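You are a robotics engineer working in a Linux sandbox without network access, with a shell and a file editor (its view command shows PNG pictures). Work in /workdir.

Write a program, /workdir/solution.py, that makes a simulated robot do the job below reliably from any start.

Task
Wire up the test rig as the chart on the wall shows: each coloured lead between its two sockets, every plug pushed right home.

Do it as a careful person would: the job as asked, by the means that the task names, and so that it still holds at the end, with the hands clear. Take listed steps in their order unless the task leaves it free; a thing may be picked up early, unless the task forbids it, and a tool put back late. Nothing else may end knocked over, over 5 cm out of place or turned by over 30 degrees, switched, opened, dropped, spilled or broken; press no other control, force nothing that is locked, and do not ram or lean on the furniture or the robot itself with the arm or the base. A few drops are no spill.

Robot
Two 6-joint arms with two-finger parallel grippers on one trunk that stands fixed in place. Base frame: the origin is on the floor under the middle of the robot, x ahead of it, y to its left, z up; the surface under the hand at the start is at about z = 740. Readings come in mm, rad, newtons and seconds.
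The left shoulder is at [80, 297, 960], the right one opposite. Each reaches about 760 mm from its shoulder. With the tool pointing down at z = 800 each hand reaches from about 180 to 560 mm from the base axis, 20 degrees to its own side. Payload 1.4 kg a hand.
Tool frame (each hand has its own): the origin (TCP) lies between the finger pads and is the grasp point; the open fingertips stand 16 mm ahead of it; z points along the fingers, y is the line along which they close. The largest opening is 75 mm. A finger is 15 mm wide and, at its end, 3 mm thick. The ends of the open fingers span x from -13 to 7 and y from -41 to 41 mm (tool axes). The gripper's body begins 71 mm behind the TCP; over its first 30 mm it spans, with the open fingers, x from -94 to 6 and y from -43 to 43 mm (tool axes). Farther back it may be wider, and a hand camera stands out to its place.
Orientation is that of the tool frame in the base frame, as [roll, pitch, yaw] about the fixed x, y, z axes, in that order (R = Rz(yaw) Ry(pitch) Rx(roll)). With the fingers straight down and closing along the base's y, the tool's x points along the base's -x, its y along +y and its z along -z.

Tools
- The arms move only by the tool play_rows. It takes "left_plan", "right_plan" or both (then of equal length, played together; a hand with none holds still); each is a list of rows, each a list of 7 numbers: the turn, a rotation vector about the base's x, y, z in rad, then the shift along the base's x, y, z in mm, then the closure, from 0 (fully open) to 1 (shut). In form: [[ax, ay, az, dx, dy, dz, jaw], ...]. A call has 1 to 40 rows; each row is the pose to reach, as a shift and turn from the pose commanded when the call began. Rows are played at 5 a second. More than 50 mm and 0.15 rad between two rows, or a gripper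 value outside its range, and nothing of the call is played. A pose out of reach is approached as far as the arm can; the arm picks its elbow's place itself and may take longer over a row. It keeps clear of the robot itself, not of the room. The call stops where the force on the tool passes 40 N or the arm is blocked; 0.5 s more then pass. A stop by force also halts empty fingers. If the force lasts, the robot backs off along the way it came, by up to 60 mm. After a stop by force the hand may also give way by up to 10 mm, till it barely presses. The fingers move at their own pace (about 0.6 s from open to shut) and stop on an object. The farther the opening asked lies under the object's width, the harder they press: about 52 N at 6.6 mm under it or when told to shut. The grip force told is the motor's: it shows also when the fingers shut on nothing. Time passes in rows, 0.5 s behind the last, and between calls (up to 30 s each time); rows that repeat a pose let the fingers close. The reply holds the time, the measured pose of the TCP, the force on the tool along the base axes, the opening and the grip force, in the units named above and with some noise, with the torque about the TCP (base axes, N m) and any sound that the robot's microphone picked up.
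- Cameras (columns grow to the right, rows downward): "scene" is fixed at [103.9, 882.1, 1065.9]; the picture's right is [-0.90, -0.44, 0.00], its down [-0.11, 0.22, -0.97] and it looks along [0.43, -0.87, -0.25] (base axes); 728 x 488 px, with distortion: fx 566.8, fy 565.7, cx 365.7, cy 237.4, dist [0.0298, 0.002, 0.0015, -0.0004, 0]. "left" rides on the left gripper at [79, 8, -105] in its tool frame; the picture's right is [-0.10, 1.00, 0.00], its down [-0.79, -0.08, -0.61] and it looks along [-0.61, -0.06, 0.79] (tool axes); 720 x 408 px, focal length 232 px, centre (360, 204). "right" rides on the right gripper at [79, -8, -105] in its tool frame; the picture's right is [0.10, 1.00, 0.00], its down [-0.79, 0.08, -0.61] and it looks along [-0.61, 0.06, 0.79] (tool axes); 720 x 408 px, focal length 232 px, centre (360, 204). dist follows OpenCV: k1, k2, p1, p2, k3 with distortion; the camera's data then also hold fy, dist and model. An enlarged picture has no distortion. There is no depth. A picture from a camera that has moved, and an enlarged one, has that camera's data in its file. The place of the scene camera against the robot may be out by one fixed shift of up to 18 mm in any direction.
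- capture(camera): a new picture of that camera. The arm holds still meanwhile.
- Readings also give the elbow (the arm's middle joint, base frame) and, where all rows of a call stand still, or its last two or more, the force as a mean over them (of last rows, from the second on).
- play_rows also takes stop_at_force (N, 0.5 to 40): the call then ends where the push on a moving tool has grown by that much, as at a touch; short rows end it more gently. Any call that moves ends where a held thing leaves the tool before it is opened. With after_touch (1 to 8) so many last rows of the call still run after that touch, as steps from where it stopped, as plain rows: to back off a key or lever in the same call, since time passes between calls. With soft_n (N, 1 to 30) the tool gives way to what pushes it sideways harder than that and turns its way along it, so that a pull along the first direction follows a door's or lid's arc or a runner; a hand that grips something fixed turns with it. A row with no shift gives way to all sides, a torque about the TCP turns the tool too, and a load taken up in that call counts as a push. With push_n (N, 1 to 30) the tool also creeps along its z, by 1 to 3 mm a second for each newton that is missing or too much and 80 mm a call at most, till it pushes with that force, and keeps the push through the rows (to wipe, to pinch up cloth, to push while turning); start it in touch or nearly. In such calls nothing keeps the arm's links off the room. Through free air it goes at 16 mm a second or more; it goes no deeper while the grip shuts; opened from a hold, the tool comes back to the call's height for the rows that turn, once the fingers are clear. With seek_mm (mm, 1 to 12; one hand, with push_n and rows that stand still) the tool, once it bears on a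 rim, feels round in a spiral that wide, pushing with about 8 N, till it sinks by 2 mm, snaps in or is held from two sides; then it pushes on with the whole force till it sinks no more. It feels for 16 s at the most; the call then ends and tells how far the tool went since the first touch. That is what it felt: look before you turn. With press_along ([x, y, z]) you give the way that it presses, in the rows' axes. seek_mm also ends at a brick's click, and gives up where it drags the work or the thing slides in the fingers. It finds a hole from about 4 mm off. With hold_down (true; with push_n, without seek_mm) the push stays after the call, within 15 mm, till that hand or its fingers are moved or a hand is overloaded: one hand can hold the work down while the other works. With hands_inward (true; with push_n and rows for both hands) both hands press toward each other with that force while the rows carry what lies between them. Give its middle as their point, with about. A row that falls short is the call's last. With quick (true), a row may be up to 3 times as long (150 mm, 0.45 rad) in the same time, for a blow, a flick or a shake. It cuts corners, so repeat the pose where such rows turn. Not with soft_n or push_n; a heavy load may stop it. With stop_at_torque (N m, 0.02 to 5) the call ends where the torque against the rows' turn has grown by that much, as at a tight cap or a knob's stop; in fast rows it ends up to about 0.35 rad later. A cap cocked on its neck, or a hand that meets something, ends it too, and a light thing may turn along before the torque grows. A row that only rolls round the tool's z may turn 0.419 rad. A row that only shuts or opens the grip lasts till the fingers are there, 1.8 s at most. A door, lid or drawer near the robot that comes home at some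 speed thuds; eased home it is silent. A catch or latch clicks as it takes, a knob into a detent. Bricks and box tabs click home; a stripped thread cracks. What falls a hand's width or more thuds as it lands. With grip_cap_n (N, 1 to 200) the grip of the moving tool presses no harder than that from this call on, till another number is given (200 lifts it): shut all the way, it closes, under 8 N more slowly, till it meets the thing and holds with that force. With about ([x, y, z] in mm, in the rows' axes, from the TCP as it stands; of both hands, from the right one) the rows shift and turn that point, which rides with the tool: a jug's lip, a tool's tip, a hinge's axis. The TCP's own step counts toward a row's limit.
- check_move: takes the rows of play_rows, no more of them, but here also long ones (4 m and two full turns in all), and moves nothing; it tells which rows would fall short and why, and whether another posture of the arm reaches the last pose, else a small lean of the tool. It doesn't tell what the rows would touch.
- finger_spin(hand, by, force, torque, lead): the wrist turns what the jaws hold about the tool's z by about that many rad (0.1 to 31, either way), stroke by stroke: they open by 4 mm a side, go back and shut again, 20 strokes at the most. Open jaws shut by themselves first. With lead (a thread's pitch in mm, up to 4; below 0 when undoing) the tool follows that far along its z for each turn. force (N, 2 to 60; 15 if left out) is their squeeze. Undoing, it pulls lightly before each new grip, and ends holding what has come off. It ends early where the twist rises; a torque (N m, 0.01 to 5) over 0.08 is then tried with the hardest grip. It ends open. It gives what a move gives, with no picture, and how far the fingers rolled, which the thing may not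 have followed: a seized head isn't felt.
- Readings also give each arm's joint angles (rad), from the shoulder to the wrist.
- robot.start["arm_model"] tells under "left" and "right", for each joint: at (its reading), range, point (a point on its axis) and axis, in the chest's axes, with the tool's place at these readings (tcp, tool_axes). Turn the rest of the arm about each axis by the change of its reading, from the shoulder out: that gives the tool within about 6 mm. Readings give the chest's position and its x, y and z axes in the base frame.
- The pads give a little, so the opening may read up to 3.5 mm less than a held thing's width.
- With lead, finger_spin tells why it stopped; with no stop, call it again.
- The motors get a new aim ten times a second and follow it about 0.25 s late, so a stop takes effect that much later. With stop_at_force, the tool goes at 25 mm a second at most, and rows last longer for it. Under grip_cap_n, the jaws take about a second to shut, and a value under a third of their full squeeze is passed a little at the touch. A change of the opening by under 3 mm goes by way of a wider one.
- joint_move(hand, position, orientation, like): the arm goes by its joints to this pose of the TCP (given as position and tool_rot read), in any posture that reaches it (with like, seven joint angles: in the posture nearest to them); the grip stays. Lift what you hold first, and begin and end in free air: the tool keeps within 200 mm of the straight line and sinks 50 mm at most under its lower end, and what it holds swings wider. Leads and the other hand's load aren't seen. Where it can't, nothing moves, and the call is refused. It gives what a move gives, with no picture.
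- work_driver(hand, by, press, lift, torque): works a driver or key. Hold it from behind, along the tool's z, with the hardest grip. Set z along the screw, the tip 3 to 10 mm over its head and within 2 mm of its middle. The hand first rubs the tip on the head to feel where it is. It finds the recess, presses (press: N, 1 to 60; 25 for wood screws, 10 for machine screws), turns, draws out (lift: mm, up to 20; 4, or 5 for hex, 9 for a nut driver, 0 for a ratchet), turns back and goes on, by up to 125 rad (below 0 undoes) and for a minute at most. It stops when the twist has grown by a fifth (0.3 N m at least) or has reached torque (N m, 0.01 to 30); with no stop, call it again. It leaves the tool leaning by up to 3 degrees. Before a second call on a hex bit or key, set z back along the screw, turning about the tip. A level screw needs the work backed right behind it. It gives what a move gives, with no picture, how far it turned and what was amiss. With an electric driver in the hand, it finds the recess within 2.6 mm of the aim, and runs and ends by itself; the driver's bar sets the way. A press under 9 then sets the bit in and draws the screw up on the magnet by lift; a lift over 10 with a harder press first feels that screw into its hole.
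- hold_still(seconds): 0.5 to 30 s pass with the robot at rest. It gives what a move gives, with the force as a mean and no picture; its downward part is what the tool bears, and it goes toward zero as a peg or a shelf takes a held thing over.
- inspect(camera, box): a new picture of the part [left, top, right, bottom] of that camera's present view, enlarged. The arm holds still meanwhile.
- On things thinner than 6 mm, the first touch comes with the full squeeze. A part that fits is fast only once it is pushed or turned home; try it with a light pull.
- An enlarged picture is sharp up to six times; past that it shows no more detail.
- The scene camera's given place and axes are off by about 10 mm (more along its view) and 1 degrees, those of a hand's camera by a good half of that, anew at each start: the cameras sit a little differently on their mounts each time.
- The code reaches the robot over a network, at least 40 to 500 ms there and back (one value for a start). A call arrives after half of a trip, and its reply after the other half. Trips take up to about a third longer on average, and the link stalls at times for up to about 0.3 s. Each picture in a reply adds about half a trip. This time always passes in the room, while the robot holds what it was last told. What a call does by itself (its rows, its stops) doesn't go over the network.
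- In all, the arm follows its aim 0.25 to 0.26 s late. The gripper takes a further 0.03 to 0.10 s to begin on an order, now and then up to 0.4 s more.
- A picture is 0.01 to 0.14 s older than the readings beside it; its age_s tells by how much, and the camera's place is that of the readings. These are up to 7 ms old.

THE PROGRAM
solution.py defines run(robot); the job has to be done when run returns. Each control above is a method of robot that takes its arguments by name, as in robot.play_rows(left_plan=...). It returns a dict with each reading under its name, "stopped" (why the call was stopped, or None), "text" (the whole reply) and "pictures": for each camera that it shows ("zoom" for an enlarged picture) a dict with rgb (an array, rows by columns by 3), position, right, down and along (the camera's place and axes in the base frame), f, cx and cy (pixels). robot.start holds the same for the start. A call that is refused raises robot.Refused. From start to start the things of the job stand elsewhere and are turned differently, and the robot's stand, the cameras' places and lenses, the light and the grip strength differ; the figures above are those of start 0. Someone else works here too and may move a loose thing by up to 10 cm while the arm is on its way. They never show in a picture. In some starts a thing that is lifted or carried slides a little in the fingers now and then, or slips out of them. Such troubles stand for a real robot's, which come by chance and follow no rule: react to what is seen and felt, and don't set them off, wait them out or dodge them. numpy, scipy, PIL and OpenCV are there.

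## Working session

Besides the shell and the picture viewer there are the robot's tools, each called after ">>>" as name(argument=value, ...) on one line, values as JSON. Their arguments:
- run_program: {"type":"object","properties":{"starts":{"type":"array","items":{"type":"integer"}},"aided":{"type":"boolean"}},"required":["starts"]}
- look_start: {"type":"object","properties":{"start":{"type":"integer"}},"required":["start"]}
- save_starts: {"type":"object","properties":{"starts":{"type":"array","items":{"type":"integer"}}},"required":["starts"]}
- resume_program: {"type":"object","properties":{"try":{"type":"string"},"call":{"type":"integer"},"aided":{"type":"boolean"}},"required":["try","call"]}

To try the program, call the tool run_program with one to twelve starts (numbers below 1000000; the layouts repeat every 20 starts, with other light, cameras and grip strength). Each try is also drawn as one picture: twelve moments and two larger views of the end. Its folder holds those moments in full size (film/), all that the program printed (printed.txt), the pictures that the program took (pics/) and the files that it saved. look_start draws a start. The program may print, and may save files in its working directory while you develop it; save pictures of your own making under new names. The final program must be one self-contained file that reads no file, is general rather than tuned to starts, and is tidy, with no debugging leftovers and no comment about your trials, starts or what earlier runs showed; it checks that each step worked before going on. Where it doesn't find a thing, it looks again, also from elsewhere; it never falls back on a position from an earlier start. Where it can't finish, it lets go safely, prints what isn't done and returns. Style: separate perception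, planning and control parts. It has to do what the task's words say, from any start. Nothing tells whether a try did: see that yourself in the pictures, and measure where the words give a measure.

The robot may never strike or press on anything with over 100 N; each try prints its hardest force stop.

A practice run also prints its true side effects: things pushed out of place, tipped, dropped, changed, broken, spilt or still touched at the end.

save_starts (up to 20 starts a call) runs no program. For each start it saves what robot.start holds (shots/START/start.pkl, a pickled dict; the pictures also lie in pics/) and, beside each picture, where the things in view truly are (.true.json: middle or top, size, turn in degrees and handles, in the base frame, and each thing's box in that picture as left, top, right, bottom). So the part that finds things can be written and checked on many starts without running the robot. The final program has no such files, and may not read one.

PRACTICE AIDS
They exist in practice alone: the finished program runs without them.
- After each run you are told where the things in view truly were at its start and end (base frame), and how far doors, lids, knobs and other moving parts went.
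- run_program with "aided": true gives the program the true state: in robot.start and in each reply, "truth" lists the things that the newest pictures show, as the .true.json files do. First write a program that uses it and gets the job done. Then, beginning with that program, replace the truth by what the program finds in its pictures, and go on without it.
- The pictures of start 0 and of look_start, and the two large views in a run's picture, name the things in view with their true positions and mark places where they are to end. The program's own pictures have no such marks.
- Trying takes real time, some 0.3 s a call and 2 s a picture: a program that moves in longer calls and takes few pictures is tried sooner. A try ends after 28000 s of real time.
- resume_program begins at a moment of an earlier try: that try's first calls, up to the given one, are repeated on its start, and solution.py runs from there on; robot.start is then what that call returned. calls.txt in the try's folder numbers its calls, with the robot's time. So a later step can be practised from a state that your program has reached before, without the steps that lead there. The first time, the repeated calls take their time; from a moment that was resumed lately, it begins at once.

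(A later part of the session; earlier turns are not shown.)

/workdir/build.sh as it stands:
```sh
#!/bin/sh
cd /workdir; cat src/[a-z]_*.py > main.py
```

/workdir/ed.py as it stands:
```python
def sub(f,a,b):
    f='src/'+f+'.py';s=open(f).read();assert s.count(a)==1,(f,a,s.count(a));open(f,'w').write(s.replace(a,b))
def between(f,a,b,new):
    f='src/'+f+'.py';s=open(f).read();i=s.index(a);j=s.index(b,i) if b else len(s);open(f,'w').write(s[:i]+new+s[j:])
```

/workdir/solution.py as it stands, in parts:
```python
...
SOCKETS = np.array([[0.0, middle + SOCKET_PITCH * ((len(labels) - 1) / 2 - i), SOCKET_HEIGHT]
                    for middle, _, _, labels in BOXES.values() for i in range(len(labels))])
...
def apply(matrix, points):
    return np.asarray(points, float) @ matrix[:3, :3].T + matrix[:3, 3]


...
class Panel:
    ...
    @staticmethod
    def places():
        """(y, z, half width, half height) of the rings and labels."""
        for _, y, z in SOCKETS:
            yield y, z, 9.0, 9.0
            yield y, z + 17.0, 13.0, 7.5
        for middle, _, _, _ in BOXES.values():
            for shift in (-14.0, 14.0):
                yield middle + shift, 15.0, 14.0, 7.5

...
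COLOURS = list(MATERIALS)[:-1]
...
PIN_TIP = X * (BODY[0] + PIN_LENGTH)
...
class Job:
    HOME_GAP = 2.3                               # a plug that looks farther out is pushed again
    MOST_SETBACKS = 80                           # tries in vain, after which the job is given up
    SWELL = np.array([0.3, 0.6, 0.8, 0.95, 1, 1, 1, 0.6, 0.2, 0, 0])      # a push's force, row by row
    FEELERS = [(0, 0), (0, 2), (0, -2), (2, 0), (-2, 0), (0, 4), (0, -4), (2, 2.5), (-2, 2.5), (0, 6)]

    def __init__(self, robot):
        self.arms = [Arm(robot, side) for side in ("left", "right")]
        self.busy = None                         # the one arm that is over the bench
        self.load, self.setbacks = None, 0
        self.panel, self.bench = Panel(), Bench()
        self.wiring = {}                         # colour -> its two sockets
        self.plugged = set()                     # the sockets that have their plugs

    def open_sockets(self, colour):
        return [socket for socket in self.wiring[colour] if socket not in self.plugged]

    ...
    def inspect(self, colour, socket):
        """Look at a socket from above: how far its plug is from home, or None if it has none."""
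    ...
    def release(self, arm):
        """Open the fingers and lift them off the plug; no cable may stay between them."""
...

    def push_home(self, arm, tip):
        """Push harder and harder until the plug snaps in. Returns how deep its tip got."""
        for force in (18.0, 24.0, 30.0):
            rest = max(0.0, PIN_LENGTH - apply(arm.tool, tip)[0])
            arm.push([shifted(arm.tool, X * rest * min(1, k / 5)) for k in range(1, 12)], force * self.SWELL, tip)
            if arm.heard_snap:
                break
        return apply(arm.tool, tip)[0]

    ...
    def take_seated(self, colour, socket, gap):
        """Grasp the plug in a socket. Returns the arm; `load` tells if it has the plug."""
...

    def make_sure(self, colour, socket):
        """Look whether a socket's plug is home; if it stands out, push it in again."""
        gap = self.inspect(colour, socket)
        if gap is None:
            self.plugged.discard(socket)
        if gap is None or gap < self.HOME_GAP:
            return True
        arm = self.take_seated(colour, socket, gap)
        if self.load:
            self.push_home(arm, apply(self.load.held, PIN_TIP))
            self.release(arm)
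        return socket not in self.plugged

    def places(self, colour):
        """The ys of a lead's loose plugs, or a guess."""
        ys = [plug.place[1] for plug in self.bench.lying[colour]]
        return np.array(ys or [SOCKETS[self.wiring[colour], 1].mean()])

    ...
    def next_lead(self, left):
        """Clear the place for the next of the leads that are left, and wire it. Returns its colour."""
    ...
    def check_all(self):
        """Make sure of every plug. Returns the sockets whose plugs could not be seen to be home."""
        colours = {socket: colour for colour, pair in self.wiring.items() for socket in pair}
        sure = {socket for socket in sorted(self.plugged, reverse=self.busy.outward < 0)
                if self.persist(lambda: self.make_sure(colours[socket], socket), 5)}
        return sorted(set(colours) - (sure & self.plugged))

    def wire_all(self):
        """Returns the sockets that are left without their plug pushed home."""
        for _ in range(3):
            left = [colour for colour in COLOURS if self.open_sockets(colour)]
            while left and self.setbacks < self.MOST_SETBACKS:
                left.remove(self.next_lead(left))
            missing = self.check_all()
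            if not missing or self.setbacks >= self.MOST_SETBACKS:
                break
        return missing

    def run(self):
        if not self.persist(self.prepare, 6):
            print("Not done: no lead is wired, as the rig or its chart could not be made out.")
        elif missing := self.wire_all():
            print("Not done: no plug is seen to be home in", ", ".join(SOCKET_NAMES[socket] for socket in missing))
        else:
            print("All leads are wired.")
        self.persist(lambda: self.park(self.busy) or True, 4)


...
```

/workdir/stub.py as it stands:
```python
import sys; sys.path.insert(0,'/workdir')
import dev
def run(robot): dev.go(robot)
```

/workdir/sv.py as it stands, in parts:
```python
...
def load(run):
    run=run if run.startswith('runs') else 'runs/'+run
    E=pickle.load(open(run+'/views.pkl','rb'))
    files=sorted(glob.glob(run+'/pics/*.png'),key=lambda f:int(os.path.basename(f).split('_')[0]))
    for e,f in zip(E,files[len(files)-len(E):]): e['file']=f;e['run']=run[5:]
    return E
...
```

```bash
cd /workdir; cat > /tmp/e3.py <<'E'
from ed import *
sub('m_job','''    HOME_GAP = 2.3                               # a plug that looks farther out is pushed again
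''','''    HOME_GAPS = 1.2, 1.7, 2.2                    # how far out a plug may look after 0, 1, 2 or more extra pushes
    PUSHES = 18.0, 24.0, 30.0                    # N
''')
sub('m_job','''        self.plugged = set()                     # the sockets that have their plugs
''','''        self.plugged = set()                     # the sockets that have their plugs
        self.extra_pushes = [0] * len(SOCKETS)
''')
sub('m_job','''    def push_home(self, arm, tip):
        """Push harder and harder until the plug snaps in. Returns how deep its tip got."""
        for force in (18.0, 24.0, 30.0):
''','''    def push_home(self, arm, tip, forces=PUSHES):
        """Push harder and harder until the plug snaps in. Returns how deep its tip got."""
        for force in forces:
''')
between('m_job','    def make_sure(','    def places(','''    def make_sure(self, colour, socket):
        """Look whether a socket's plug is home. If it does not look so, feel for it and push it in again."""
        gap, pushes = self.inspect(colour, socket), min(self.extra_pushes[socket], len(self.PUSHES) - 1)
        if gap is not None and gap < self.HOME_GAPS[pushes]:
            return True
        arm = self.take_seated(colour, socket, gap or 0.0)
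        if self.load:
            self.extra_pushes[socket] += 1
            self.push_home(arm, apply(self.load.held, PIN_TIP), self.PUSHES[:pushes + 1])
            self.release(arm)
        return socket not in self.plugged

''')
between('m_job','    def wire_all(','    def run(self)','''    def wire_all(self):
        """Wire and check until a check has nothing to mend. Returns the sockets left without their plug home."""
        for _ in range(4):
            left = [colour for colour in COLOURS if self.open_sockets(colour)]
            while left and self.setbacks < self.MOST_SETBACKS:
                left.remove(self.next_lead(left))
            before = self.setbacks
            missing = self.check_all()
            if (not missing and self.setbacks == before) or self.setbacks >= self.MOST_SETBACKS:
                break
        return missing

''')
E
python3 /tmp/e3.py; ./build.sh; python3 dead.py; python3 -c "import main"; cp stub.py solution.py
```

```text
unused local push aim
```

>>> run_program(starts=[246,250,255,257,259,254])

```text
start 246: the program ran to its end; ended at 974 s after 533 calls; force stops 0; side effects: none; picture: runs/030_start246/film.png
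truly, at the start (base frame, mm): green test lead middle [368.0, 435.0, 742.0]; green test plug middle [478.0, 458.0, 746.0], turned -89.0 degrees; green test plug middle [479.0, 416.0, 746.0], turned -89.0 degrees; red test lead middle [378.0, 348.0, 742.0]; red test plug middle [487.0, 373.0, 746.0], turned -88.0 degrees; red test plug middle [489.0, 331.0, 746.0], turned -88.0 degrees; white test lead middle [362.0, 254.0, 742.0]; white test plug middle [474.0, 254.0, 746.0], turned -101.0 degrees; white test plug middle [467.0, 213.0, 746.0], turned -101.0 degrees; black test lead middle [392.0, 163.0, 743.0]; black test plug middle [503.0, 165.0, 746.0], turned -100.0 degrees; black test plug middle [495.0, 124.0, 746.0], turned -100.0 degrees; orange test lead middle [270.0, 142.0, 742.0]; orange test plug middle [382.0, 145.0, 746.0], turned -100.0 degrees; orange test plug middle [375.0, 103.0, 746.0], turned -100.0 degrees; yellow test lead middle [364.0, 7.0, 742.0]
truly, at the end (base frame, mm): green test lead middle [454.0, 140.0, 766.0]; green test plug middle [536.0, 42.0, 782.0], turned -90.0 degrees; green test plug middle [536.0, 238.0, 782.0], turned -90.0 degrees; red test lead middle [434.0, 381.0, 763.0]; red test plug middle [536.0, 460.0, 782.0], turned -90.0 degrees; red test plug middle [536.0, 302.0, 782.0], turned -91.0 degrees; white test lead middle [450.0, -64.0, 767.0]; white test plug middle [536.0, -146.0, 782.0], turned -91.0 degrees; white test plug middle [536.0, -52.0, 782.0], turned -90.0 degrees; black test lead middle [440.0, 381.0, 764.0]; black test plug middle [536.0, 334.0, 782.0], turned -90.0 degrees; black test plug middle [536.0, 428.0, 782.0], turned -90.0 degrees; orange test lead middle [443.0, 61.0, 766.0]; orange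 test plug middle [536.0, 174.0, 782.0], turned -89.0 degrees; orange test plug middle [536.0, -20.0, 782.0], turned -90.0 degrees; yellow test lead middle [441.0, 140.0, 770.0]
All leads are wired.

start 250: the program ran to its end; ended at 1205 s after 666 calls; force stops 0; side effects: none; picture: runs/030_start250/film.png
truly, at the start (base frame, mm): green test lead middle [381.0, 298.0, 742.0]; green test plug middle [486.0, 337.0, 746.0], turned -80.0 degrees; green test plug middle [493.0, 295.0, 746.0], turned -80.0 degrees; red test lead middle [337.0, 150.0, 743.0]; red test plug middle [428.0, 209.0, 746.0], turned -75.0 degrees; red test plug middle [450.0, 171.0, 746.0], turned -68.0 degrees; white test lead middle [327.0, 121.0, 745.0]; white test plug middle [439.0, 107.0, 746.0], turned -106.0 degrees; white test plug middle [424.0, 68.0, 746.0], turned -105.0 degrees; black test lead middle [314.0, -16.0, 742.0]; black test plug middle [418.0, 26.0, 746.0], turned -79.0 degrees; black test plug middle [426.0, -16.0, 746.0], turned -79.0 degrees; orange test lead middle [325.0, -109.0, 744.0]; orange test plug middle [426.0, -59.0, 746.0], turned -75.0 degrees; orange test plug middle [435.0, -100.0, 746.0], turned -75.0 degrees; yellow test lead middle [288.0, -168.0, 743.0]
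truly, at the end (base frame, mm): green test lead middle [451.0, -9.0, 768.0]; green test plug middle [536.0, -108.0, 782.0], turned -90.0 degrees; green test plug middle [536.0, 88.0, 782.0], turned -90.0 degrees; red test lead middle [436.0, 222.0, 761.0]; red test plug middle [536.0, 310.0, 782.0], turned -89.0 degrees; red test plug middle [536.0, 152.0, 782.0], turned -90.0 degrees; white test lead middle [438.0, -252.0, 765.0]; white test plug middle [536.0, -296.0, 782.0], turned -90.0 degrees; white test plug middle [536.0, -202.0, 782.0], turned -91.0 degrees; black test lead middle [437.0, 228.0, 765.0]; black test plug middle [536.0, 184.0, 782.0], turned -90.0 degrees; black test plug middle [536.0, 278.0, 782.0], turned -90.0 degrees; orange test lead middle [440.0, -70.0, 763.0]; orange test plug middle [536.0, 24.0, 782.0], turned -90.0 degrees; orange test plug middle [536.0, -170.0, 782.0], turned -90.0 degrees; yellow test lead middle [449.0, -12.0, 763.0]
All leads are wired.

start 255: the program ran to its end; ended at 2061 s after 1170 calls; force stops 3, the hardest at 40 N; side effects: none; picture: runs/030_start255/film.png
truly, at the start (base frame, mm): green test lead middle [357.0, 425.0, 742.0]; green test plug middle [468.0, 408.0, 746.0], turned -110.0 degrees; green test plug middle [454.0, 368.0, 746.0], turned -110.0 degrees; red test lead middle [357.0, 315.0, 742.0]; red test plug middle [469.0, 322.0, 746.0], turned -97.0 degrees; red test plug middle [463.0, 281.0, 746.0], turned -97.0 degrees; white test lead middle [378.0, 220.0, 742.0]; white test plug middle [489.0, 209.0, 746.0], turned -106.0 degrees; white test plug middle [477.0, 168.0, 746.0], turned -106.0 degrees; black test lead middle [377.0, 104.0, 742.0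]; black test plug middle [489.0, 107.0, 746.0], turned -99.0 degrees; black test plug middle [482.0, 65.0, 746.0], turned -99.0 degrees; orange test lead middle [368.0, -12.0, 744.0]; orange test plug middle [476.0, 21.0, 746.0], turned -83.0 degrees; orange test plug middle [478.0, -20.0, 746.0], turned -85.0 degrees; yellow test lead middle [320.0, -63.0, 743.0]
truly, at the end (base frame, mm): green test lead middle [471.0, 91.0, 780.0]; green test plug middle [536.0, -8.0, 782.0], turned -90.0 degrees; green test plug middle [536.0, 188.0, 782.0], turned -90.0 degrees; red test lead middle [434.0, 332.0, 763.0]; red test plug middle [536.0, 410.0, 782.0], turned -90.0 degrees; red test plug middle [536.0, 252.0, 782.0], turned -91.0 degrees; white test lead middle [438.0, -142.0, 765.0]; white test plug middle [536.0, -196.0, 782.0], turned -90.0 degrees; white test plug middle [536.0, -102.0, 782.0], turned -90.0 degrees; black test lead middle [437.0, 329.0, 765.0]; black test plug middle [536.0, 284.0, 782.0], turned -91.0 degrees; black test plug middle [536.0, 378.0, 782.0], turned -90.0 degrees; orange test lead middle [465.0, 18.0, 773.0]; orange test plug middle [536.0, 124.0, 782.0], turned -90.0 degrees; orange test plug middle [536.0, -70.0, 782.0], turned -89.0 degrees; yellow test lead middle [473.0, 56.0, 768.0]
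Setback: the yellow plug hangs among other leads
Setback: the left arm was stopped on its way
Setback: the left arm was stopped on its way
Setback: something holds the left hand back
All leads are wired.

start 257: the program ran to its end; ended at 1233 s after 674 calls; force stops 0; side effects: none; picture: runs/030_start257/film.png
truly, at the start (base frame, mm): green test lead middle [271.0, 380.0, 742.0]; green test plug middle [383.0, 381.0, 746.0], turned -100.0 degrees; green test plug middle [376.0, 340.0, 746.0], turned -100.0 degrees; red test lead middle [273.0, 255.0, 742.0]; red test plug middle [381.0, 286.0, 746.0], turned -85.0 degrees; red test plug middle [384.0, 244.0, 746.0], turned -85.0 degrees; white test lead middle [298.0, 162.0, 742.0]; white test plug middle [400.0, 207.0, 746.0], turned -73.0 degrees; white test plug middle [410.0, 168.0, 746.0], turned -78.0 degrees; black test lead middle [261.0, 82.0, 754.0]; black test plug middle [363.0, 111.0, 746.0], turned -179.0 degrees; black test plug middle [372.0, 85.0, 746.0], turned 156.0 degrees; orange test lead middle [312.0, 56.0, 743.0]; orange test plug middle [423.0, 52.0, 746.0], turned -103.0 degrees; orange test plug middle [415.0, 11.0, 746.0], turned -106.0 degrees; yellow test lead middle [258.0, -65.0, 742.0]
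truly, at the end (base frame, mm): green test lead middle [403.0, 91.0, 767.0]; green test plug middle [486.0, -8.0, 782.0], turned -90.0 degrees; green test plug middle [486.0, 188.0, 782.0], turned -89.0 degrees; red test lead middle [384.0, 332.0, 763.0]; red test plug middle [486.0, 410.0, 782.0], turned -90.0 degrees; red test plug middle [486.0, 252.0, 782.0], turned -90.0 degrees; white test lead middle [387.0, -149.0, 764.0]; white test plug middle [486.0, -196.0, 782.0], turned -90.0 degrees; white test plug middle [486.0, -102.0, 782.0], turned -90.0 degrees; black test lead middle [417.0, 282.0, 776.0]; black test plug middle [485.0, 378.0, 782.0], turned -89.0 degrees; black test plug middle [486.0, 284.0, 782.0], turned -21.0 degrees; orange test lead middle [389.0, 27.0, 762.0]; orange test plug middle [486.0, 124.0, 782.0], turned -90.0 degrees; orange test plug middle [486.0, -70.0, 782.0], turned -90.0 degrees; yellow test lead middle [391.0, 88.0, 767.0]
Setback: something holds the left hand back
All leads are wired.

start 259: the program ran to its end; ended at 2629 s after 1201 calls; force stops 0; side effects: none; picture: runs/030_start259/film.png
truly, at the start (base frame, mm): green test lead middle [315.0, 310.0, 744.0]; green test plug middle [385.0, 392.0, 746.0], turned -58.0 degrees; green test plug middle [418.0, 365.0, 746.0], turned -53.0 degrees; red test lead middle [327.0, 285.0, 745.0]; red test plug middle [429.0, 302.0, 746.0], turned -97.0 degrees; red test plug middle [444.0, 260.0, 746.0], turned -95.0 degrees; white test lead middle [311.0, 217.0, 742.0]; white test plug middle [423.0, 206.0, 746.0], turned -106.0 degrees; white test plug middle [411.0, 166.0, 746.0], turned -106.0 degrees; black test lead middle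 [335.0, 58.0, 743.0]; black test plug middle [435.0, 112.0, 746.0], turned -73.0 degrees; black test plug middle [444.0, 71.0, 746.0], turned -73.0 degrees; orange test lead middle [318.0, 6.0, 743.0]; orange test plug middle [424.0, 35.0, 746.0], turned -83.0 degrees; orange test plug middle [430.0, -5.0, 746.0], turned -87.0 degrees; yellow test lead middle [250.0, -110.0, 742.0]
truly, at the end (base frame, mm): green test lead middle [426.0, 135.0, 776.0]; green test plug middle [486.0, -7.0, 782.0], turned 85.0 degrees; green test plug middle [486.0, 188.0, 782.0], turned -91.0 degrees; red test lead middle [426.0, 282.0, 778.0]; red test plug middle [486.0, 409.0, 782.0], turned -88.0 degrees; red test plug middle [486.0, 252.0, 782.0], turned -90.0 degrees; white test lead middle [387.0, -149.0, 763.0]; white test plug middle [486.0, -196.0, 782.0], turned -89.0 degrees; white test plug middle [486.0, -102.0, 782.0], turned -90.0 degrees; black test lead middle [425.0, 278.0, 775.0]; black test plug middle [486.0, 284.0, 782.0], turned -90.0 degrees; black test plug middle [485.0, 378.0, 781.0], turned 30.0 degrees; orange test lead middle [390.0, 26.0, 761.0]; orange test plug middle [486.0, 124.0, 782.0], turned -89.0 degrees; orange test plug middle [486.0, -70.0, 782.0], turned -90.0 degrees; yellow test lead middle [393.0, 90.0, 764.0]
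Setback: no loose black plug is to be seen

    self.follow(self.joint_path(eased_line([self.tool, *goals], pace)), **options)
    ~~~~~~~~~~~^^^^^^^^^^^^^^^^^^^^^^^^^^^^^^^^^^^^^^^^^^^^^^^^^^^^^^^^^^^^^^^^^^^
  File "/workdir/main.py", line 1389, in follow
    if not self.play(aims + aims[-1:], opening):
           ~~~~~~~~~^^^^^^^^^^^^^^^^^^^^^^^^^^^
  File "/workdir/dev.py", line 23, in g
    if after: after(r,*a,**k)
              ~~~~~^^^^^^^^^^
  File "/workdir/dev.py", line 33, in played
    if d.robot.n>d.limit: raise RuntimeError('call limit')
                          ^^^^^^^^^^^^^^^^^^^^^^^^^^^^^^^^
RuntimeError: call limit

start 254: the program ran to its end; ended at 1452 s after 902 calls; force stops 0; side effects: none; picture: runs/030_start254/film.png
truly, at the start (base frame, mm): green test lead middle [287.0, 401.0, 742.0]; green test plug middle [397.0, 418.0, 746.0], turned -92.0 degrees; green test plug middle [396.0, 376.0, 746.0], turned -92.0 degrees; red test lead middle [373.0, 364.0, 743.0]; red test plug middle [484.0, 365.0, 746.0], turned -100.0 degrees; red test plug middle [477.0, 324.0, 746.0], turned -100.0 degrees; white test lead middle [391.0, 286.0, 742.0]; white test plug middle [500.0, 261.0, 746.0], turned -114.0 degrees; white test plug middle [483.0, 222.0, 746.0], turned -114.0 degrees; black test lead middle [329.0, 141.0, 742.0]; black test plug middle [436.0, 174.0, 746.0], turned -84.0 degrees; black test plug middle [440.0, 132.0, 746.0], turned -84.0 degrees; orange test lead middle [350.0, 44.0, 742.0]; orange test plug middle [460.0, 64.0, 746.0], turned -90.0 degrees; orange test plug middle [459.0, 22.0, 746.0], turned -90.0 degrees; yellow test lead middle [290.0, -62.0, 742.0]
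truly, at the end (base frame, mm): green test lead middle [459.0, 173.0, 774.0]; green test plug middle [536.0, 42.0, 782.0], turned -90.0 degrees; green test plug middle [536.0, 238.0, 782.0], turned -90.0 degrees; red test lead middle [449.0, 346.0, 781.0]; red test plug middle [536.0, 460.0, 782.0], turned -89.0 degrees; red test plug middle [536.0, 302.0, 782.0], turned -90.0 degrees; white test lead middle [437.0, -100.0, 763.0]; white test plug middle [536.0, -146.0, 782.0], turned -90.0 degrees; white test plug middle [536.0, -52.0, 782.0], turned -89.0 degrees; black test lead middle [438.0, 378.0, 762.0]; black test plug middle [536.0, 334.0, 782.0], turned -90.0 degrees; black test plug middle [536.0, 428.0, 782.0], turned -90.0 degrees; orange test lead middle [439.0, 77.0, 767.0]; orange test plug middle [536.0, 174.0, 782.0], turned -90.0 degrees; orange test plug middle [536.0, -20.0, 782.0], turned -90.0 degrees; yellow test lead middle [433.0, 141.0, 761.0]
All leads are wired.
```

```bash
cd /workdir; cp bak/solution_v1.py solution.py; grep -v -E "settle|locate FAILED" runs/030_start259/trace.txt | awk '/INSPECT/{f=1} f' | cut -c1-135 | head -120
```

```text
722 1653s INSPECT 15 gap 0.5 aside 0.0 q 0.83 c 0.97 0.5
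725 1657s INSPECT 14 gap 0.8 aside 0.0 q 0.94 c 0.96 0.75
728 1662s INSPECT 13 gap 0.8 aside 0.0 q 0.81 c 0.94 0.75
731 1666s INSPECT 12 gap 0.8 aside 0.0 q 0.93 c 0.85 0.75
734 1671s INSPECT 11 gap 0.8 aside 0.8 q 0.90 c 0.99 0.75
737 1675s INSPECT 10 gap 0.2 aside 0.0 q 0.93 c 0.99 0.25
741 1687s INSPECT 9 gap 0.8 aside 0.0 q 0.95 c 0.98 0.75
744 1691s INSPECT 8 gap 1.0 aside 0.0 q 0.90 c 0.92 1.0
747 1695s INSPECT 7 gap 0.2 aside 0.0 q 0.85 c 0.98 0.25
750 1699s INSPECT 6 gap 0.2 aside 0.0 q 0.92 c 0.97 0.25
753 1704s INSPECT 4 gap 0.8 aside 0.0 q 0.90 c 0.98 0.75
756 1708s INSPECT 3 gap 0.2 aside 0.0 q 0.87 c 0.83 0.25
759 1713s INSPECT 1 gap 1.2 aside -0.8 q 0.69 c 0.77 1.25
767 1733s STRADDLE 24.0 fail aside -12.0 hand 11.3 end -0.9 sunk [ 0.6 -0.9  7.1]
775 1750s STRADDLE 16.0 fail aside -11.5 hand 10.9 end -0.6 sunk [-0.8 -0.6  7.3]
779 1757s BLOCKED black (-15 190 42.0) yaw 0 pitch 0 share 0.94 w 15.6 aside -11.5 hand 10.9 end -0.6
782 1760s INSPECT 1 gap 2.0 aside 0.0 q 0.70 c 0.84 2.0
790 1780s STRADDLE 24.0 fail aside -11.5 hand 11.7 end -0.8 sunk [-1.5 -0.8  6.1]
798 1797s STRADDLE 16.0 fail aside -12.0 hand 12.3 end -1.7 sunk [-0.2 -1.7  6.8]
802 1804s BLOCKED black (-16 190 42.0) yaw 0 pitch 0 share 0.94 w 16.0 aside -12.0 hand 12.3 end -1.7
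805 1806s INSPECT 1 gap 1.8 aside -0.8 q 0.71 c 0.77 1.75
813 1826s STRADDLE 24.0 fail aside -12.0 hand 14.1 end -0.3 sunk [ 0.2 -0.4  6.8]
824 1853s STRADDLE 16.0 fail aside -12.0 hand 10.6 end 0.4 sunk [-2.3  0.5  6.5]
828 1860s BLOCKED black (-16 190 42.0) yaw 0 pitch 0 share 0.94 w 16.0 aside -12.0 hand 10.6 end 0.4
831 1863s INSPECT 1 gap 2.0 aside -0.8 q 0.72 c 0.84 2.0
840 1887s STRADDLE 24.0 fail aside -12.0 hand 15.1 end 0.9 sunk [0.2 0.9 7. ]
851 1914s STRADDLE 16.0 fail aside -12.0 hand 11.1 end 0.7 sunk [0.  0.7 7. ]
855 1920s BLOCKED black (-16 190 42.0) yaw 0 pitch 0 share 0.94 w 16.0 aside -12.0 hand 11.1 end 0.7
858 1923s INSPECT 1 gap 2.0 aside 0.0 q 0.70 c 0.83 2.0
866 1944s STRADDLE 24.0 fail aside -12.0 hand 12.1 end 0.6 sunk [0.1 0.6 7. ]
877 1970s STRADDLE 16.0 fail aside -12.0 hand 15.0 end -1.2 sunk [ 0.8 -1.1  7.2]
881 1977s BLOCKED black (-16 190 42.0) yaw 0 pitch 0 share 0.94 w 16.3 aside -12.0 hand 15.0 end -1.2
884 1980s INSPECT 0 gap 0.8 aside -0.8 q 0.91 c 0.96 0.75
887 1984s INSPECT 0 gap 0.5 aside -0.8 q 0.92 c 0.94 0.5
890 1988s INSPECT 1 gap 1.8 aside -0.8 q 0.73 c 0.83 1.75
898 2008s STRADDLE 24.0 fail aside -12.0 hand 12.2 end -0.5 sunk [ 0.4 -0.6  7. ]
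909 2034s STRADDLE 16.0 fail aside -12.0 hand 12.9 end 1.9 sunk [-0.3  1.9  7. ]
913 2041s BLOCKED black (-16 190 42.0) yaw 0 pitch 0 share 0.94 w 15.6 aside -12.0 hand 12.9 end 1.9
916 2044s INSPECT 1 gap 2.0 aside 0.0 q 0.70 c 0.83 2.0
924 2064s STRADDLE 24.0 fail aside -11.5 hand 8.9 end -0.4 sunk [-0.1 -0.4  6.9]
935 2091s STRADDLE 16.0 fail aside -12.0 hand 11.6 end -0.1 sunk [-0.1 -0.2  7. ]
939 2098s BLOCKED black (-16 190 42.0) yaw 0 pitch 0 share 0.94 w 16.0 aside -12.0 hand 11.6 end -0.1
942 2100s INSPECT 1 gap 1.8 aside -0.8 q 0.70 c 0.78 1.75
950 2120s STRADDLE 24.0 fail aside -12.0 hand 11.7 end 0.7 sunk [-1.9  0.7  6.3]
959 2140s STRADDLE 16.0 fail aside -12.0 hand 11.9 end 1.7 sunk [-1.4  1.6  7. ]
963 2147s BLOCKED black (-16 190 42.0) yaw 0 pitch 0 share 0.94 w 15.6 aside -12.0 hand 11.9 end 1.7
966 2150s INSPECT 1 gap 2.0 aside -0.8 q 0.71 c 0.75 2.0
974 2170s STRADDLE 24.0 fail aside -12.0 hand 14.6 end -0.5 sunk [-0.3 -0.6  6.7]
984 2194s STRADDLE 16.0 fail aside -12.0 hand 11.4 end -0.4 sunk [ 0.2 -0.4  6.7]
988 2201s BLOCKED black (-16 190 42.0) yaw 0 pitch 0 share 0.94 w 16.3 aside -12.0 hand 11.4 end -0.4
991 2204s INSPECT 1 gap 2.0 aside 0.0 q 0.70 c 0.86 2.0
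999 2224s STRADDLE 24.0 fail aside -11.5 hand 12.0 end 0.6 sunk [0.6 0.5 6.9]
1009 2247s STRADDLE 16.0 fail aside -12.0 hand 11.2 end -2.0 sunk [-2.1 -1.9  6.1]
1013 2254s BLOCKED black (-16 190 42.0) yaw 0 pitch 0 share 0.94 w 15.6 aside -12.0 hand 11.2 end -2.0
1016 2257s INSPECT 3 gap 0.2 aside 0.0 q 0.87 c 0.84 0.25
1019 2261s INSPECT 4 gap 0.8 aside 0.0 q 0.90 c 0.98 0.75
1022 2265s INSPECT 6 gap 0.5 aside 0.0 q 0.93 c 0.98 0.5
1025 2269s INSPECT 7 gap 0.2 aside 0.0 q 0.85 c 0.99 0.25
1028 2273s INSPECT 8 gap 1.0 aside 0.0 q 0.90 c 0.94 1.0
1031 2277s INSPECT 9 gap 0.8 aside 0.0 q 0.94 c 0.99 0.75
1034 2282s INSPECT 10 gap 0.0 aside 0.0 q 0.92 c 0.97 0.0
1037 2286s INSPECT 11 gap 0.5 aside 0.8 q 0.89 c 0.99 0.5
1041 2298s INSPECT 12 gap 0.8 aside 0.0 q 0.93 c 0.87 0.75
1044 2302s INSPECT 13 gap 0.8 aside 0.0 q 0.80 c 0.96 0.75
1047 2307s INSPECT 14 gap 1.0 aside 0.0 q 0.93 c 0.96 1.0
1050 2311s INSPECT 15 gap 0.5 aside 0.0 q 0.85 c 0.97 0.5
1053 2315s INSPECT 15 gap 1.5 aside 0.0 q 0.83 c 0.97 1.5
1059 2329s PICK right white (-16 -384 42.0) yaw 0 pitch 0 share 0.94 held [-1.1  0.5 -0.2] w 10.9 aside 0.0 hand -1.5 end -1.0
1060 2333s  push 18 [11.7 -0.3  0.5] -> [12.6 -1.3 -0.2] w 10.9 
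1067 2342s INSPECT 15 gap 0.8 aside 0.0 q 0.83 c 0.97 0.75
1070 2347s INSPECT 14 gap 0.8 aside 0.0 q 0.95 c 0.95 0.75
1073 2351s INSPECT 13 gap 0.8 aside 0.0 q 0.82 c 0.94 0.75
1076 2355s INSPECT 12 gap 0.8 aside 0.0 q 0.92 c 0.88 0.75
1079 2360s INSPECT 11 gap 0.5 aside 0.8 q 0.91 c 0.99 0.5
1082 2364s INSPECT 10 gap 0.0 aside 0.0 q 0.93 c 0.97 0.0
1086 2376s INSPECT 9 gap 0.8 aside 0.0 q 0.94 c 0.98 0.75
1089 2380s INSPECT 8 gap 1.0 aside 0.0 q 0.90 c 0.93 1.0
1092 2384s INSPECT 7 gap 0.0 aside 0.0 q 0.85 c 0.98 0.0
1095 2388s INSPECT 6 gap 0.2 aside 0.0 q 0.92 c 0.99 0.25
1098 2393s INSPECT 4 gap 0.8 aside 0.0 q 0.90 c 0.94 0.75
1101 2397s INSPECT 3 gap 0.0 aside 0.0 q 0.87 c 0.85 0.0
1104 2402s INSPECT 1 gap 2.0 aside -0.8 q 0.73 c 0.83 2.0
1112 2422s STRADDLE 24.0 fail aside -12.0 hand 11.2 end -0.3 sunk [-0.8 -0.3  6.7]
1122 2447s STRADDLE 16.0 ok aside -12.0 hand 11.2 end -1.0 sunk [-2.7 -0.9  5.8]
1127 2455s BLOCKED black (-16 190 42.0) yaw 0 pitch 0 share 0.94 w 0.0 aside -12.0 hand 11.2 end -1.0
1130 2458s INSPECT 0 gap 0.8 aside -0.8 q 0.91 c 0.93 0.75
1132 2463s PLAN 0.0 black {'bla': [143]}
1167 2547s TROUBLE no loose black plug is to be seen
1201 2629s Traceback (most recent call last):
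  File "/workdir/dev.py", line 113, in go
    body(job,d) if body else job.run()
                             ~~~~~~~^^
  File "/workdir/main.py", line 2002, in run
    elif missing := self.wire_all():
                    ~~~~~~~~~~~~~^^
  File "/workdir/main.py", line 1992, in wire_all
    left.remove(self.next_lead(left))
                ~~~~~~~~~~~~~~^^^^^^
  File "/workdir/dev.py", line 18, in g
    try: r=f(*a,**k)
           ~^^^^^^^^
  File "/workdir/main.py", line 1964, in next_lead
    self.wire(colour)
    ~~~~~~~~~^^^^^^^^
  File "/workdir/main.py", line 1931, in wire
    if not self.persist(lambda: self.advance(colour, wary), 3):
           ~~~~~~~~~~~~^^^^^^^^^^^^^^^^^^^^^^^^^^^^^^^^^^^^^^^
  File "/workdir/main.py", line 1838, in persist
    done = attempt(step)
  File "/workdir/main.py", line 1535, in attempt
    return bool(step())
                ~~~~^^
  File "/workdir/main.py", line 1931, in <lambda>
    if not self.persist(lambda: self.advance(colour, wary), 3):
                                ~~~~~~~~~~~~^^^^^^^^^^^^^^
  File "/workdir/main.py", line 1897, in advance
    self.search(colour)
    ~~~~~~~~~~~^^^^^^^^
  File "/workdir/dev.py", line 18, in g
    try: r=f(*a,**k)
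```

View /workdir/runs/030_start259/film.png

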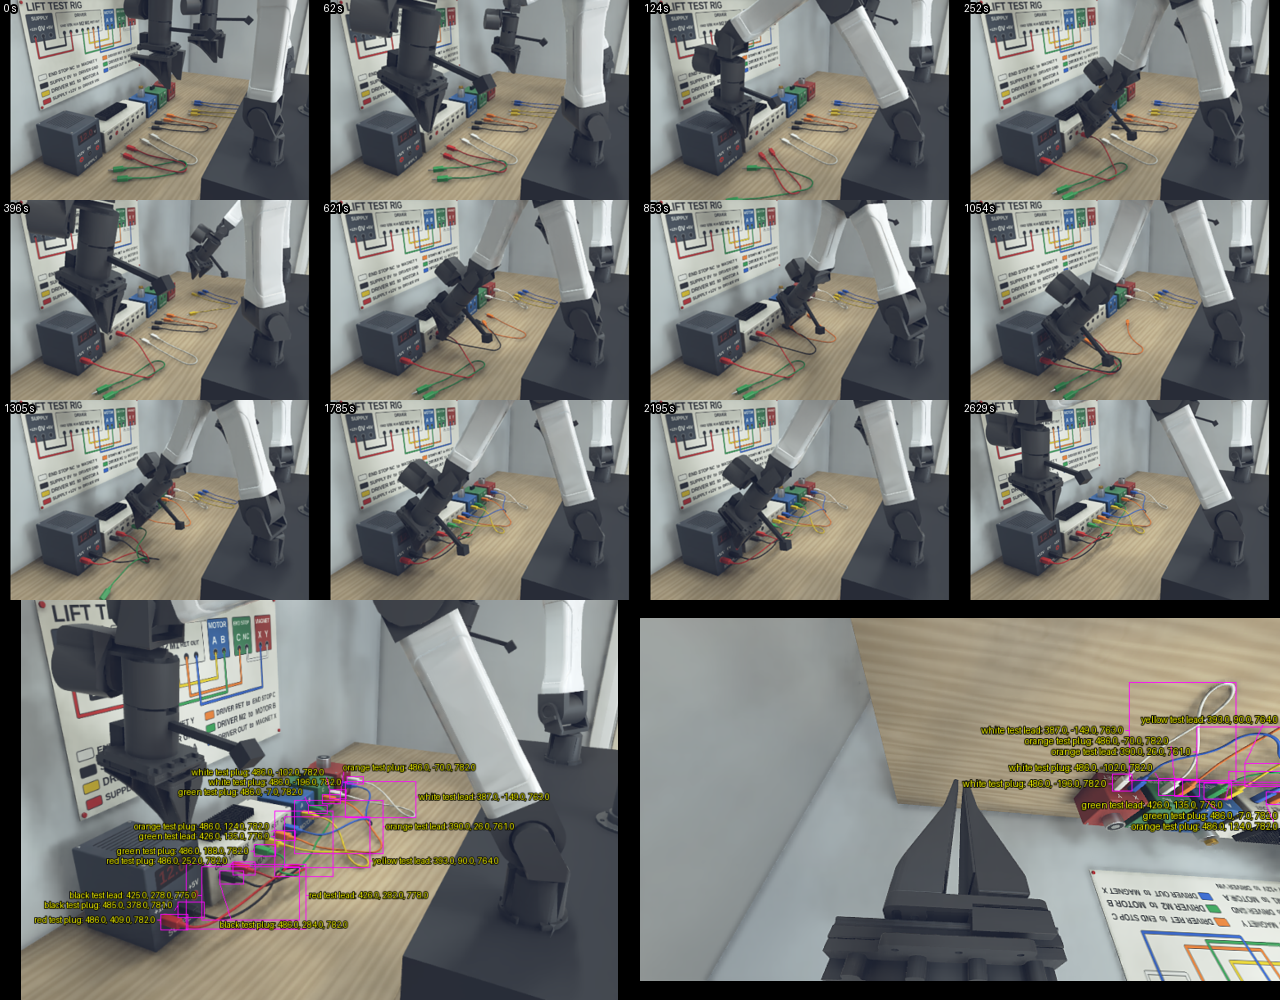

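```bash
cd /workdir; grep -v -E "settle|locate FAILED|push (8|18) .*w 1[01]|INSPECT" runs/030_start255/trace.txt | cut -c1-150 | sed -n '8,120p'; grep -E "INSPECT" runs/030_start25[0457]/trace.txt runs/030_start246/trace.txt | awk '$6>=1.2' | cut -c10-
```

```text
88 152s  INSERT 0 roll -0 seen dz -0.7 pitch 0
107 184s PICK left red (-80 99 6.0) yaw -41 pitch 0 share 0.93 held [0.4 0.9 0.2] w 10.9 aside -1.0 hand 2.2 end 2.7
111 191s  INSERT 4 roll -0 seen dz -0.6 pitch -1
120 209s PLAN 15.2 black {'yellow': -450}orange blue white green yellow {'gre': [300, 252], 'whi': [-22, 20], 'bla': [-82, -124], 'ora': [-206, -170],
134 232s PICK left black (-61 -80 6.0) yaw -9 pitch 0 share 0.92 held [-2.2  0.4 -0.5] w 10.9 aside 0.5 hand -0.3 end 1.2
138 239s  INSERT 3 roll 0 seen dz -1.1 pitch -1
158 274s PICK left black (-63 -106 6.0) yaw -50 pitch -0 share 0.96 held [ 2.1  0.8 -0. ] w 10.9 aside 0.0 hand -1.2 end -1.2
162 281s  INSERT 1 roll -1 seen dz -0.2 pitch 0
171 299s PLAN 14.3 {'yellow': -450}orange blue white green yellow {'gre': [300, 252], 'whi': [24, -16], 'ora': [-168, -208], 'yel': [-286, -248], 'blu
185 325s PICK right yellow (-118 -286 6.0) yaw -7 pitch -0 share 0.98 held [-1.4  1.1 -0.4] w 10.7 aside 0.0 hand -0.4 end -0.9
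191 336s  LAID (-100 -471 6.0) yaw -25 pitch 0
207 362s PICK right yellow (-97 -247 6.0) yaw 31 pitch -0 share 0.98 held [-0.1  0.9 -0.4] w 10.9 aside 0.0 hand -3.0 end -1.1
213 374s  LAID (-100 -429 6.0) yaw -25 pitch 0
231 411s PICK right orange (-83 -192 6.0) yaw 56 pitch -0 share 1.00 held [-0.5  0.5 -0.6] w 10.9 aside 0.0 hand 0.9 end 1.2
235 418s  INSERT 8 roll 20 seen dz -0.5 pitch -0
269 488s PICK right orange (-63 -379 6.0) yaw -54 pitch -0 share 0.99 held [5.6 1.9 1.4] w 10.7 aside -1.5 hand 0.9 end -1.2
273 495s  INSERT 12 roll -1 seen dz -2.4 pitch -1
277 508s  push 24 [16.3 -0.3 -1.3] -> [20.7  2.1 -0.2] w 10.7 SNAP
283 516s PLAN 12.7 {'yellow': -435}blue white green yellow {'gre': [300, 252], 'whi': [-16, 24], 'yel': [-416, -302], 'blu': [-344]}
298 544s PICK right yellow (-116 -414 6.0) yaw -65 pitch -0 share 0.99 held [ 0.7 -0.9  0.1] w 10.7 aside -0.5 hand 2.6 end -2.3
304 555s  LAID (-100 -456 6.0) yaw 0 pitch 0
326 593s DRAWN yellow (-36 -292 12.5) yaw -41 pitch -28
347 628s DRAWN yellow (-30 -277 11.9) yaw -30 pitch -13
364 664s PICK right yellow (-81 -303 9.0) yaw -79 pitch -12 share 0.99 held [ 1.7 -2.4  0.3] w 10.9 aside -2.0 hand 2.1 end 1.3
370 675s  LAID (-160 -424 6.0) yaw -25 pitch 0
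386 703s PICK right yellow (-146 -404 8.4) yaw -90 pitch -1 share 1.00 held [1.2 0.4 0.1] w 10.9 aside -1.5 hand 3.1 end -0.4
392 716s  LAID (-100 -456 6.0) yaw 0 pitch 0
407 737s STOP ['pick', 'grip'] stopped in row 3 (right hand): the force on the tool passed its limit at 40 N (the readings are from after the
407 737s PICK right yellow (-110 -392 6.0) yaw -48 pitch -0 share 0.79 held [4.  0.2 1.2] w 11.2 aside -0.5 hand -0.1 end 4.5
413 749s  LAID (-160 -414 6.0) yaw 0 pitch 0
429 773s STRADDLE 24.0 fail aside 0.5 hand -0.3 end 1.4 sunk [ 6.9 -0.1 10.1]
438 792s STRADDLE 16.0 ok aside 2.0 hand -4.6 end 0.4 sunk [-1.4  0.9  2.5]
439 793s PICK right blue (-57 -348 6.0) yaw -12 pitch -0 share 0.65 held [ 0.3  2.9 -0.2] w 10.7 aside 2.0 hand -4.6 end 0.4
443 798s  INSERT 14 roll -0 seen dz -1.5 pitch -2
465 835s PICK right blue (-33 -368 6.0) yaw 11 pitch 0 share 0.89 held [ 6.9 -2.5  1.6] w 10.9 aside 0.5 hand -1.8 end -6.2
469 842s  INSERT 9 roll 10 seen dz -0.3 pitch -1
479 862s PLAN 12.6 {'yellow': -435}white green yellow {'gre': [300, 252], 'whi': [24, -16], 'yel': [-418, -390]}
491 880s PICK right yellow (-130 -418 6.0) yaw -46 pitch -0 share 0.99 held [ 1.1 -1.  -0.6] w 10.9 aside -0.5 hand -0.1 end -1.4
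497 892s  LAID (-100 -456 6.0) yaw 0 pitch 0
513 916s STRADDLE 24.0 fail aside 0.0 hand -1.1 end 6.0 sunk [13.2  3.2  4.5]
522 935s STRADDLE 16.0 ok aside 3.0 hand -3.1 end -0.6 sunk [-2.2 -0.1 -1.4]
523 936s PICK right yellow (-138 -397 7.5) yaw -11 pitch -6 share 0.77 held [-2.5  0.1  0.1] w 10.9 aside 3.0 hand -3.1 end -0.6
529 946s  LAID (-80 -414 6.0) yaw 0 pitch 0
545 972s PICK right yellow (-70 -405 6.0) yaw 4 pitch -0 share 0.83 held [ 6.  -0.4  0.8] w 10.9 aside 10.0 hand -7.4 end -0.4
551 982s  LAID (-140 -414 6.0) yaw 0 pitch 0
567 1010s PICK left white (-72 -19 6.0) yaw -17 pitch 0 share 0.92 held [ 1.6 -0.7  0.3] w 10.7 aside 0.0 hand -1.5 end -1.5
571 1016s  INSERT 13 roll -20 seen dz -1.3 pitch -0
580 1034s EXAMINE none white (-52 20 6.0) yaw -15 pitch 0 ['(-70 -48 6.0) yaw 68 pitch 0']
597 1070s PICK right white (-69 -49 6.0) yaw 62 pitch 0 share 0.78 held [6.2 0.3 1.4] w 10.9 aside 3.5 hand -2.3 end -4.6
601 1077s  INSERT 15 roll 1 seen dz 3.6 pitch -1
612 1102s PLAN 3.0 green yellow {'gre': [250, 300], 'yel': [-446, -408]}
624 1121s PICK left green (-101 251 6.0) yaw -2 pitch -0 share 0.95 held [ 0.7  0.1 -0.2] w 10.9 aside 1.0 hand 0.4 end -0.3
628 1128s  INSERT 6 roll 0 seen dz -1.0 pitch 0
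648 1164s PICK left green (-106 255 6.0) yaw 62 pitch -0 share 0.99 held [ 0.6  1.8 -0.1] w 10.9 aside 0.0 hand -3.3 end -1.2
652 1171s  INSERT 11 roll 1 seen dz -1.5 pitch -2
661 1189s PLAN 1.3 yellow {'yel': [-446, -408]}
674 1210s PICK right yellow (-138 -405 9.1) yaw -17 pitch -2 share 0.74 held [ 1.9 -0.7  0.7] w 10.9 aside 0.0 hand -1.3 end -0.7
678 1217s  INSERT 10 roll -1 seen dz 1.4 pitch 7
713 1299s EXAMINE none yellow (-98 -442 6.0) yaw -38 pitch 0 ['(-32 -106 6.0) yaw 53 pitch 0']
716 1307s EXAMINE none yellow (-32 -106 6.0) yaw 53 pitch 0 ['(-20 -182 6.0) yaw -23 pitch 0']
722 1312s LIFT yellow
734 1338s PICK left yellow (-14 -164 42.0) yaw 0 pitch 0 share 0.52 held [ 6.5 -0.6  1.7] w 10.7 aside 0.0 hand -2.7 end -3.3
735 1341s SOUND ['heard: pop']
735 1341s  push -12 [13.7 -3.   1.1] -> [-2.9 -6.7 -1.5] w 10.7 
736 1342s  way (-100 28 6.0) yaw 25 pitch 0 [array([  0.,  28., 540.]), array([  0.,  28., 450.]), array([-170.,  -68.,  230.])]
737 1348s STOP ['next_lead', 'lift_out'] stopped in row 26 (left hand): the force on the tool passed its limit at 40 N (the readings are from after th
737 1348s SOUND ['heard: thud']
737 1348s TROUBLE the left arm was stopped on its way
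739 1354s STOP ['next_lead', 'lay_down'] stopped in row 13 (left hand): the force on the tool passed its limit at 40 N (the readings are from after th
739 1354s TROUBLE the left arm was stopped on its way
745 1363s  LAID (-100 36 6.0) yaw 25 pitch 0
757 1380s PICK left yellow (-103 42 6.0) yaw 12 pitch -0 share 0.99 held [ 0.8 -0.6 -0. ] w 10.9 aside 0.5 hand -0.4 end -0.7
761 1386s  INSERT 7 roll -0 seen dz -0.3 pitch 0
768 1407s  push 24 [8.9 0.1 0.8] -> [ 9.  -0.1  0.7] w 10.9 
769 1410s STOP ['push_home', 'push'] stopped in row 10 (left hand): the arm was blocked; the commanded pose is now the measured one
769 1410s  push 30 [ 9.  -0.1  0.7] -> [12.7  0.9  4. ] w 10.9 
784 1434s PICK left yellow (-20 -32 42.0) yaw 0 pitch 0 share 0.99 held [-0.  -0.  -0.2] w 10.9 aside 0.5 hand 2.9 end -0.2
804 1463s PICK left yellow (-144 -102 13.8) yaw -28 pitch -12 share 0.48 held [-0.3  0.3  0.2] w 10.9 aside -0.5 hand 1.2 end 0.9
808 1469s  INSERT 10 roll 0 seen dz -0.0 pitch -0
815 1490s  push 24 [10.1  9.4 -2.2] -> [10.1  9.8 -3.7] w 10.7 
816 1493s STOP ['push_home', 'push'] stopped in row 11 (left hand): the arm was blocked; the commanded pose is now the measured one
816 1493s  push 30 [10.1  9.8 -3.7] -> [12.4 10.6 -4. ] w 10.7 
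839 1529s BLOCKED yellow (-14 -164 42.0) yaw 0 pitch 0 share 0.48 w 0.0 aside -11.5 hand 10.5 end 0.3
847 1548s EXAMINE none yellow (-22 -156 6.0) yaw 7 pitch 0 []
853 1556s EXAMINE none yellow (-32 -160 6.0) yaw 158 pitch 0 []
882 1618s TROUBLE something holds the left hand back
882 1618s LIFT yellow
889 1631s PICK left yellow (-14 -32 42.0) yaw 0 pitch 0 share 0.48 held [-1.9  0.2  0.1] w 10.9 aside 0.0 hand -1.0 end -2.6
890 1634s  push -12 [13.1 -2.5  0.6] -> [ 9.6 -3.1  1.6] w 10.9 
891 1637s SOUND ['heard: pop']
891 1637s  push -20 [ 9.6 -3.1  1.6] -> [-10.1  -8.1 -11.9] w 10.9 
892 1639s  way (-100 36 6.0) yaw 0 pitch 0 [array([  0.,  36., 540.]), array([  0.,  36., 450.]), array([-170.,    2.,  230.])]
898 1656s  INSERT 7 roll -0 seen dz -1.0 pitch 1
905 1677s  push 24 [10.1  0.  -0.3] -> [14.1 -0.1 -0.3] w 10.7 SNAP
927 1710s BLOCKED yellow (-147 61 8.2) yaw -12 pitch -9 share 1.00 w 14.8 aside 0.0 hand -1.6 end -1.5
938 1730s DRAWN yellow (-147 61 8.2) yaw -12 pitch -9
955 1754s BLOCKED yellow (-130 97 8.3) yaw -11 pitch -9 share 0.70 w 14.8 aside -1.5 hand -0.8 end -0.9
965 1772s DRAWN yellow (-130 97 8.3) yaw -11 pitch -9
977 1788s PICK left yellow (-133 56 7.5) yaw -8 pitch -6 share 0.72 held [ 1.   1.2 -0.1] w 10.9 aside 1.0 hand -2.4 end -3.1
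981 1794s  INSERT 10 roll -1 seen dz -1.8 pitch -5
1003 1829s PICK left black (-15 96 42.0) yaw 0 pitch 0 share 0.72 held [ 0.9 -0.9 -0.5] w 10.7 aside 0.0 hand 0.7 end 0.7
1023 1856s PICK left green (-25 0 42.0) yaw 0 pitch 0 share 0.72 held [ 0.6 -1.  -0.3] w 10.7 aside -1.5 hand 1.5 end 1.3
1039 1884s PICK left green (-21 0 42.0) yaw 0 pitch 0 share 0.72 held [-0.3 -0.4 -0. ] w 10.9 aside -0.5 hand 3.8 end 0.8
1041 1891s  push 24 [12.6  1.4  0.7] -> [13.1  2.5  0.6] w 10.7 
1062 1920s PICK left orange (-16 -64 42.0) yaw 0 pitch 0 share 0.72 held [-0.4 -0.  -0. ] w 10.9 aside 0.5 hand -0.8 end 0.1
1092 1967s PICK right orange (-17 -258 42.0) yaw 0 pitch 0 share 0.72 held [ 0.   1.3 -0.1] w 10.9 aside 0.0 hand -1.6 end -2.2
1115 2002s PICK right blue (-16 -352 42.0) yaw 0 pitch 0 share 0.72 held [0.8 0.4 0. ] w 10.9 aside 0.5 hand -3.4 end -1.4
1170 2061s END real 3232
start250/trace.txt:581 1088s INSPECT 11 gap 1.2 aside 0.0 q 0.95 c 0.97 1.25
start250/trace.txt:599 1118s INSPECT 12 gap 1.2 aside 0.0 q 0.93 c 0.89 1.25
start254/trace.txt:594 1040s INSPECT 10 gap 1.5 aside 0.0 q 0.90 c 0.93 1.5
start254/trace.txt:608 1062s INSPECT 10 gap 1.2 aside 0.0 q 0.92 c 0.96 1.25
start254/trace.txt:611 1064s INSPECT 9 gap 1.2 aside -0.8 q 0.84 c 0.78 1.25
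start254/trace.txt:628 1094s INSPECT 9 gap 1.2 aside -0.8 q 0.89 c 0.90 1.25
start254/trace.txt:631 1097s INSPECT 8 gap 1.5 aside 0.0 q 0.92 c 0.89 1.5
start254/trace.txt:650 1126s INSPECT 7 gap 1.5 aside 0.0 q 0.92 c 0.91 1.5
start254/trace.txt:668 1153s INSPECT 6 gap 1.2 aside 0.0 q 0.94 c 0.91 1.25
start254/trace.txt:696 1191s INSPECT 0 gap 1.2 aside 0.0 q 0.91 c 0.93 1.25
start254/trace.txt:714 1218s INSPECT 0 gap 1.2 aside 0.0 q 0.90 c 0.91 1.25
start254/trace.txt:726 1228s INSPECT 6 gap 1.2 aside 0.0 q 0.93 c 0.84 1.25
start254/trace.txt:732 1234s INSPECT 8 gap 1.5 aside 0.0 q 0.93 c 0.88 1.5
start254/trace.txt:735 1236s INSPECT 9 gap 1.5 aside -0.8 q 0.89 c 0.86 1.5
start254/trace.txt:754 1259s INSPECT 15 gap 1.5 aside -1.5 q 0.74 c 0.60 1.5
start254/trace.txt:769 1283s INSPECT 15 gap 2.2 aside 0.0 q 0.72 c 0.61 2.25
start254/trace.txt:787 1310s INSPECT 15 gap 1.2 aside -0.8 q 0.56 c 0.56 1.25
start254/trace.txt:793 1315s INSPECT 13 gap 1.2 aside 0.0 q 0.70 c 0.90 1.25
start254/trace.txt:817 1352s INSPECT 10 gap 1.2 aside 0.0 q 0.90 c 0.90 1.25
start254/trace.txt:820 1355s INSPECT 9 gap 1.5 aside -0.8 q 0.90 c 0.91 1.5
start254/trace.txt:823 1358s INSPECT 8 gap 1.2 aside 0.0 q 0.92 c 0.89 1.25
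start254/trace.txt:826 1360s INSPECT 7 gap 1.2 aside 0.0 q 0.93 c 0.95 1.25
start254/trace.txt:829 1363s INSPECT 6 gap 1.2 aside 0.0 q 0.93 c 0.88 1.25
start254/trace.txt:841 1374s INSPECT 0 gap 1.2 aside 0.0 q 0.91 c 0.93 1.25
start254/trace.txt:856 1387s INSPECT 6 gap 1.2 aside 0.0 q 0.92 c 0.84 1.25
start254/trace.txt:865 1394s INSPECT 9 gap 1.5 aside -0.8 q 0.89 c 0.89 1.5
start254/trace.txt:868 1397s INSPECT 10 gap 1.5 aside 0.0 q 0.91 c 0.93 1.5
start254/trace.txt:871 1400s INSPECT 11 gap 1.5 aside 0.0 q 0.95 c 0.93 1.5
start254/trace.txt:888 1430s INSPECT 11 gap 1.2 aside -0.8 q 0.93 c 0.93 1.25
start254/trace.txt:894 1434s INSPECT 13 gap 1.2 aside -0.8 q 0.65 c 0.91 1.25
start254/trace.txt:901 1447s INSPECT 15 gap 1.2 aside -0.8 q 0.71 c 0.60 1.25
start255/trace.txt:776 1418s INSPECT 7 gap 5.8 aside 0.0 q 0.89 c 0.95 5.75
start255/trace.txt:826 1503s INSPECT 10 gap 12.8 aside -0.8 q 0.42 c 0.23 None
start255/trace.txt:997 1819s INSPECT 3 gap 1.2 aside 0.0 q 0.80 c 0.74 1.25
start255/trace.txt:1017 1846s INSPECT 6 gap 11.0 aside -0.8 q 0.86 c 0.97 11.0
start255/trace.txt:1031 1868s INSPECT 6 gap 6.8 aside -0.8 q 0.89 c 0.94 6.75
start255/trace.txt:1054 1904s INSPECT 8 gap 1.5 aside 0.0 q 0.90 c 0.95 1.5
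start255/trace.txt:1083 1948s INSPECT 12 gap 3.2 aside 0.0 q 0.80 c 0.87 3.25
start255/trace.txt:1106 1983s INSPECT 14 gap 1.5 aside 0.8 q 0.92 c 0.96 1.5
```

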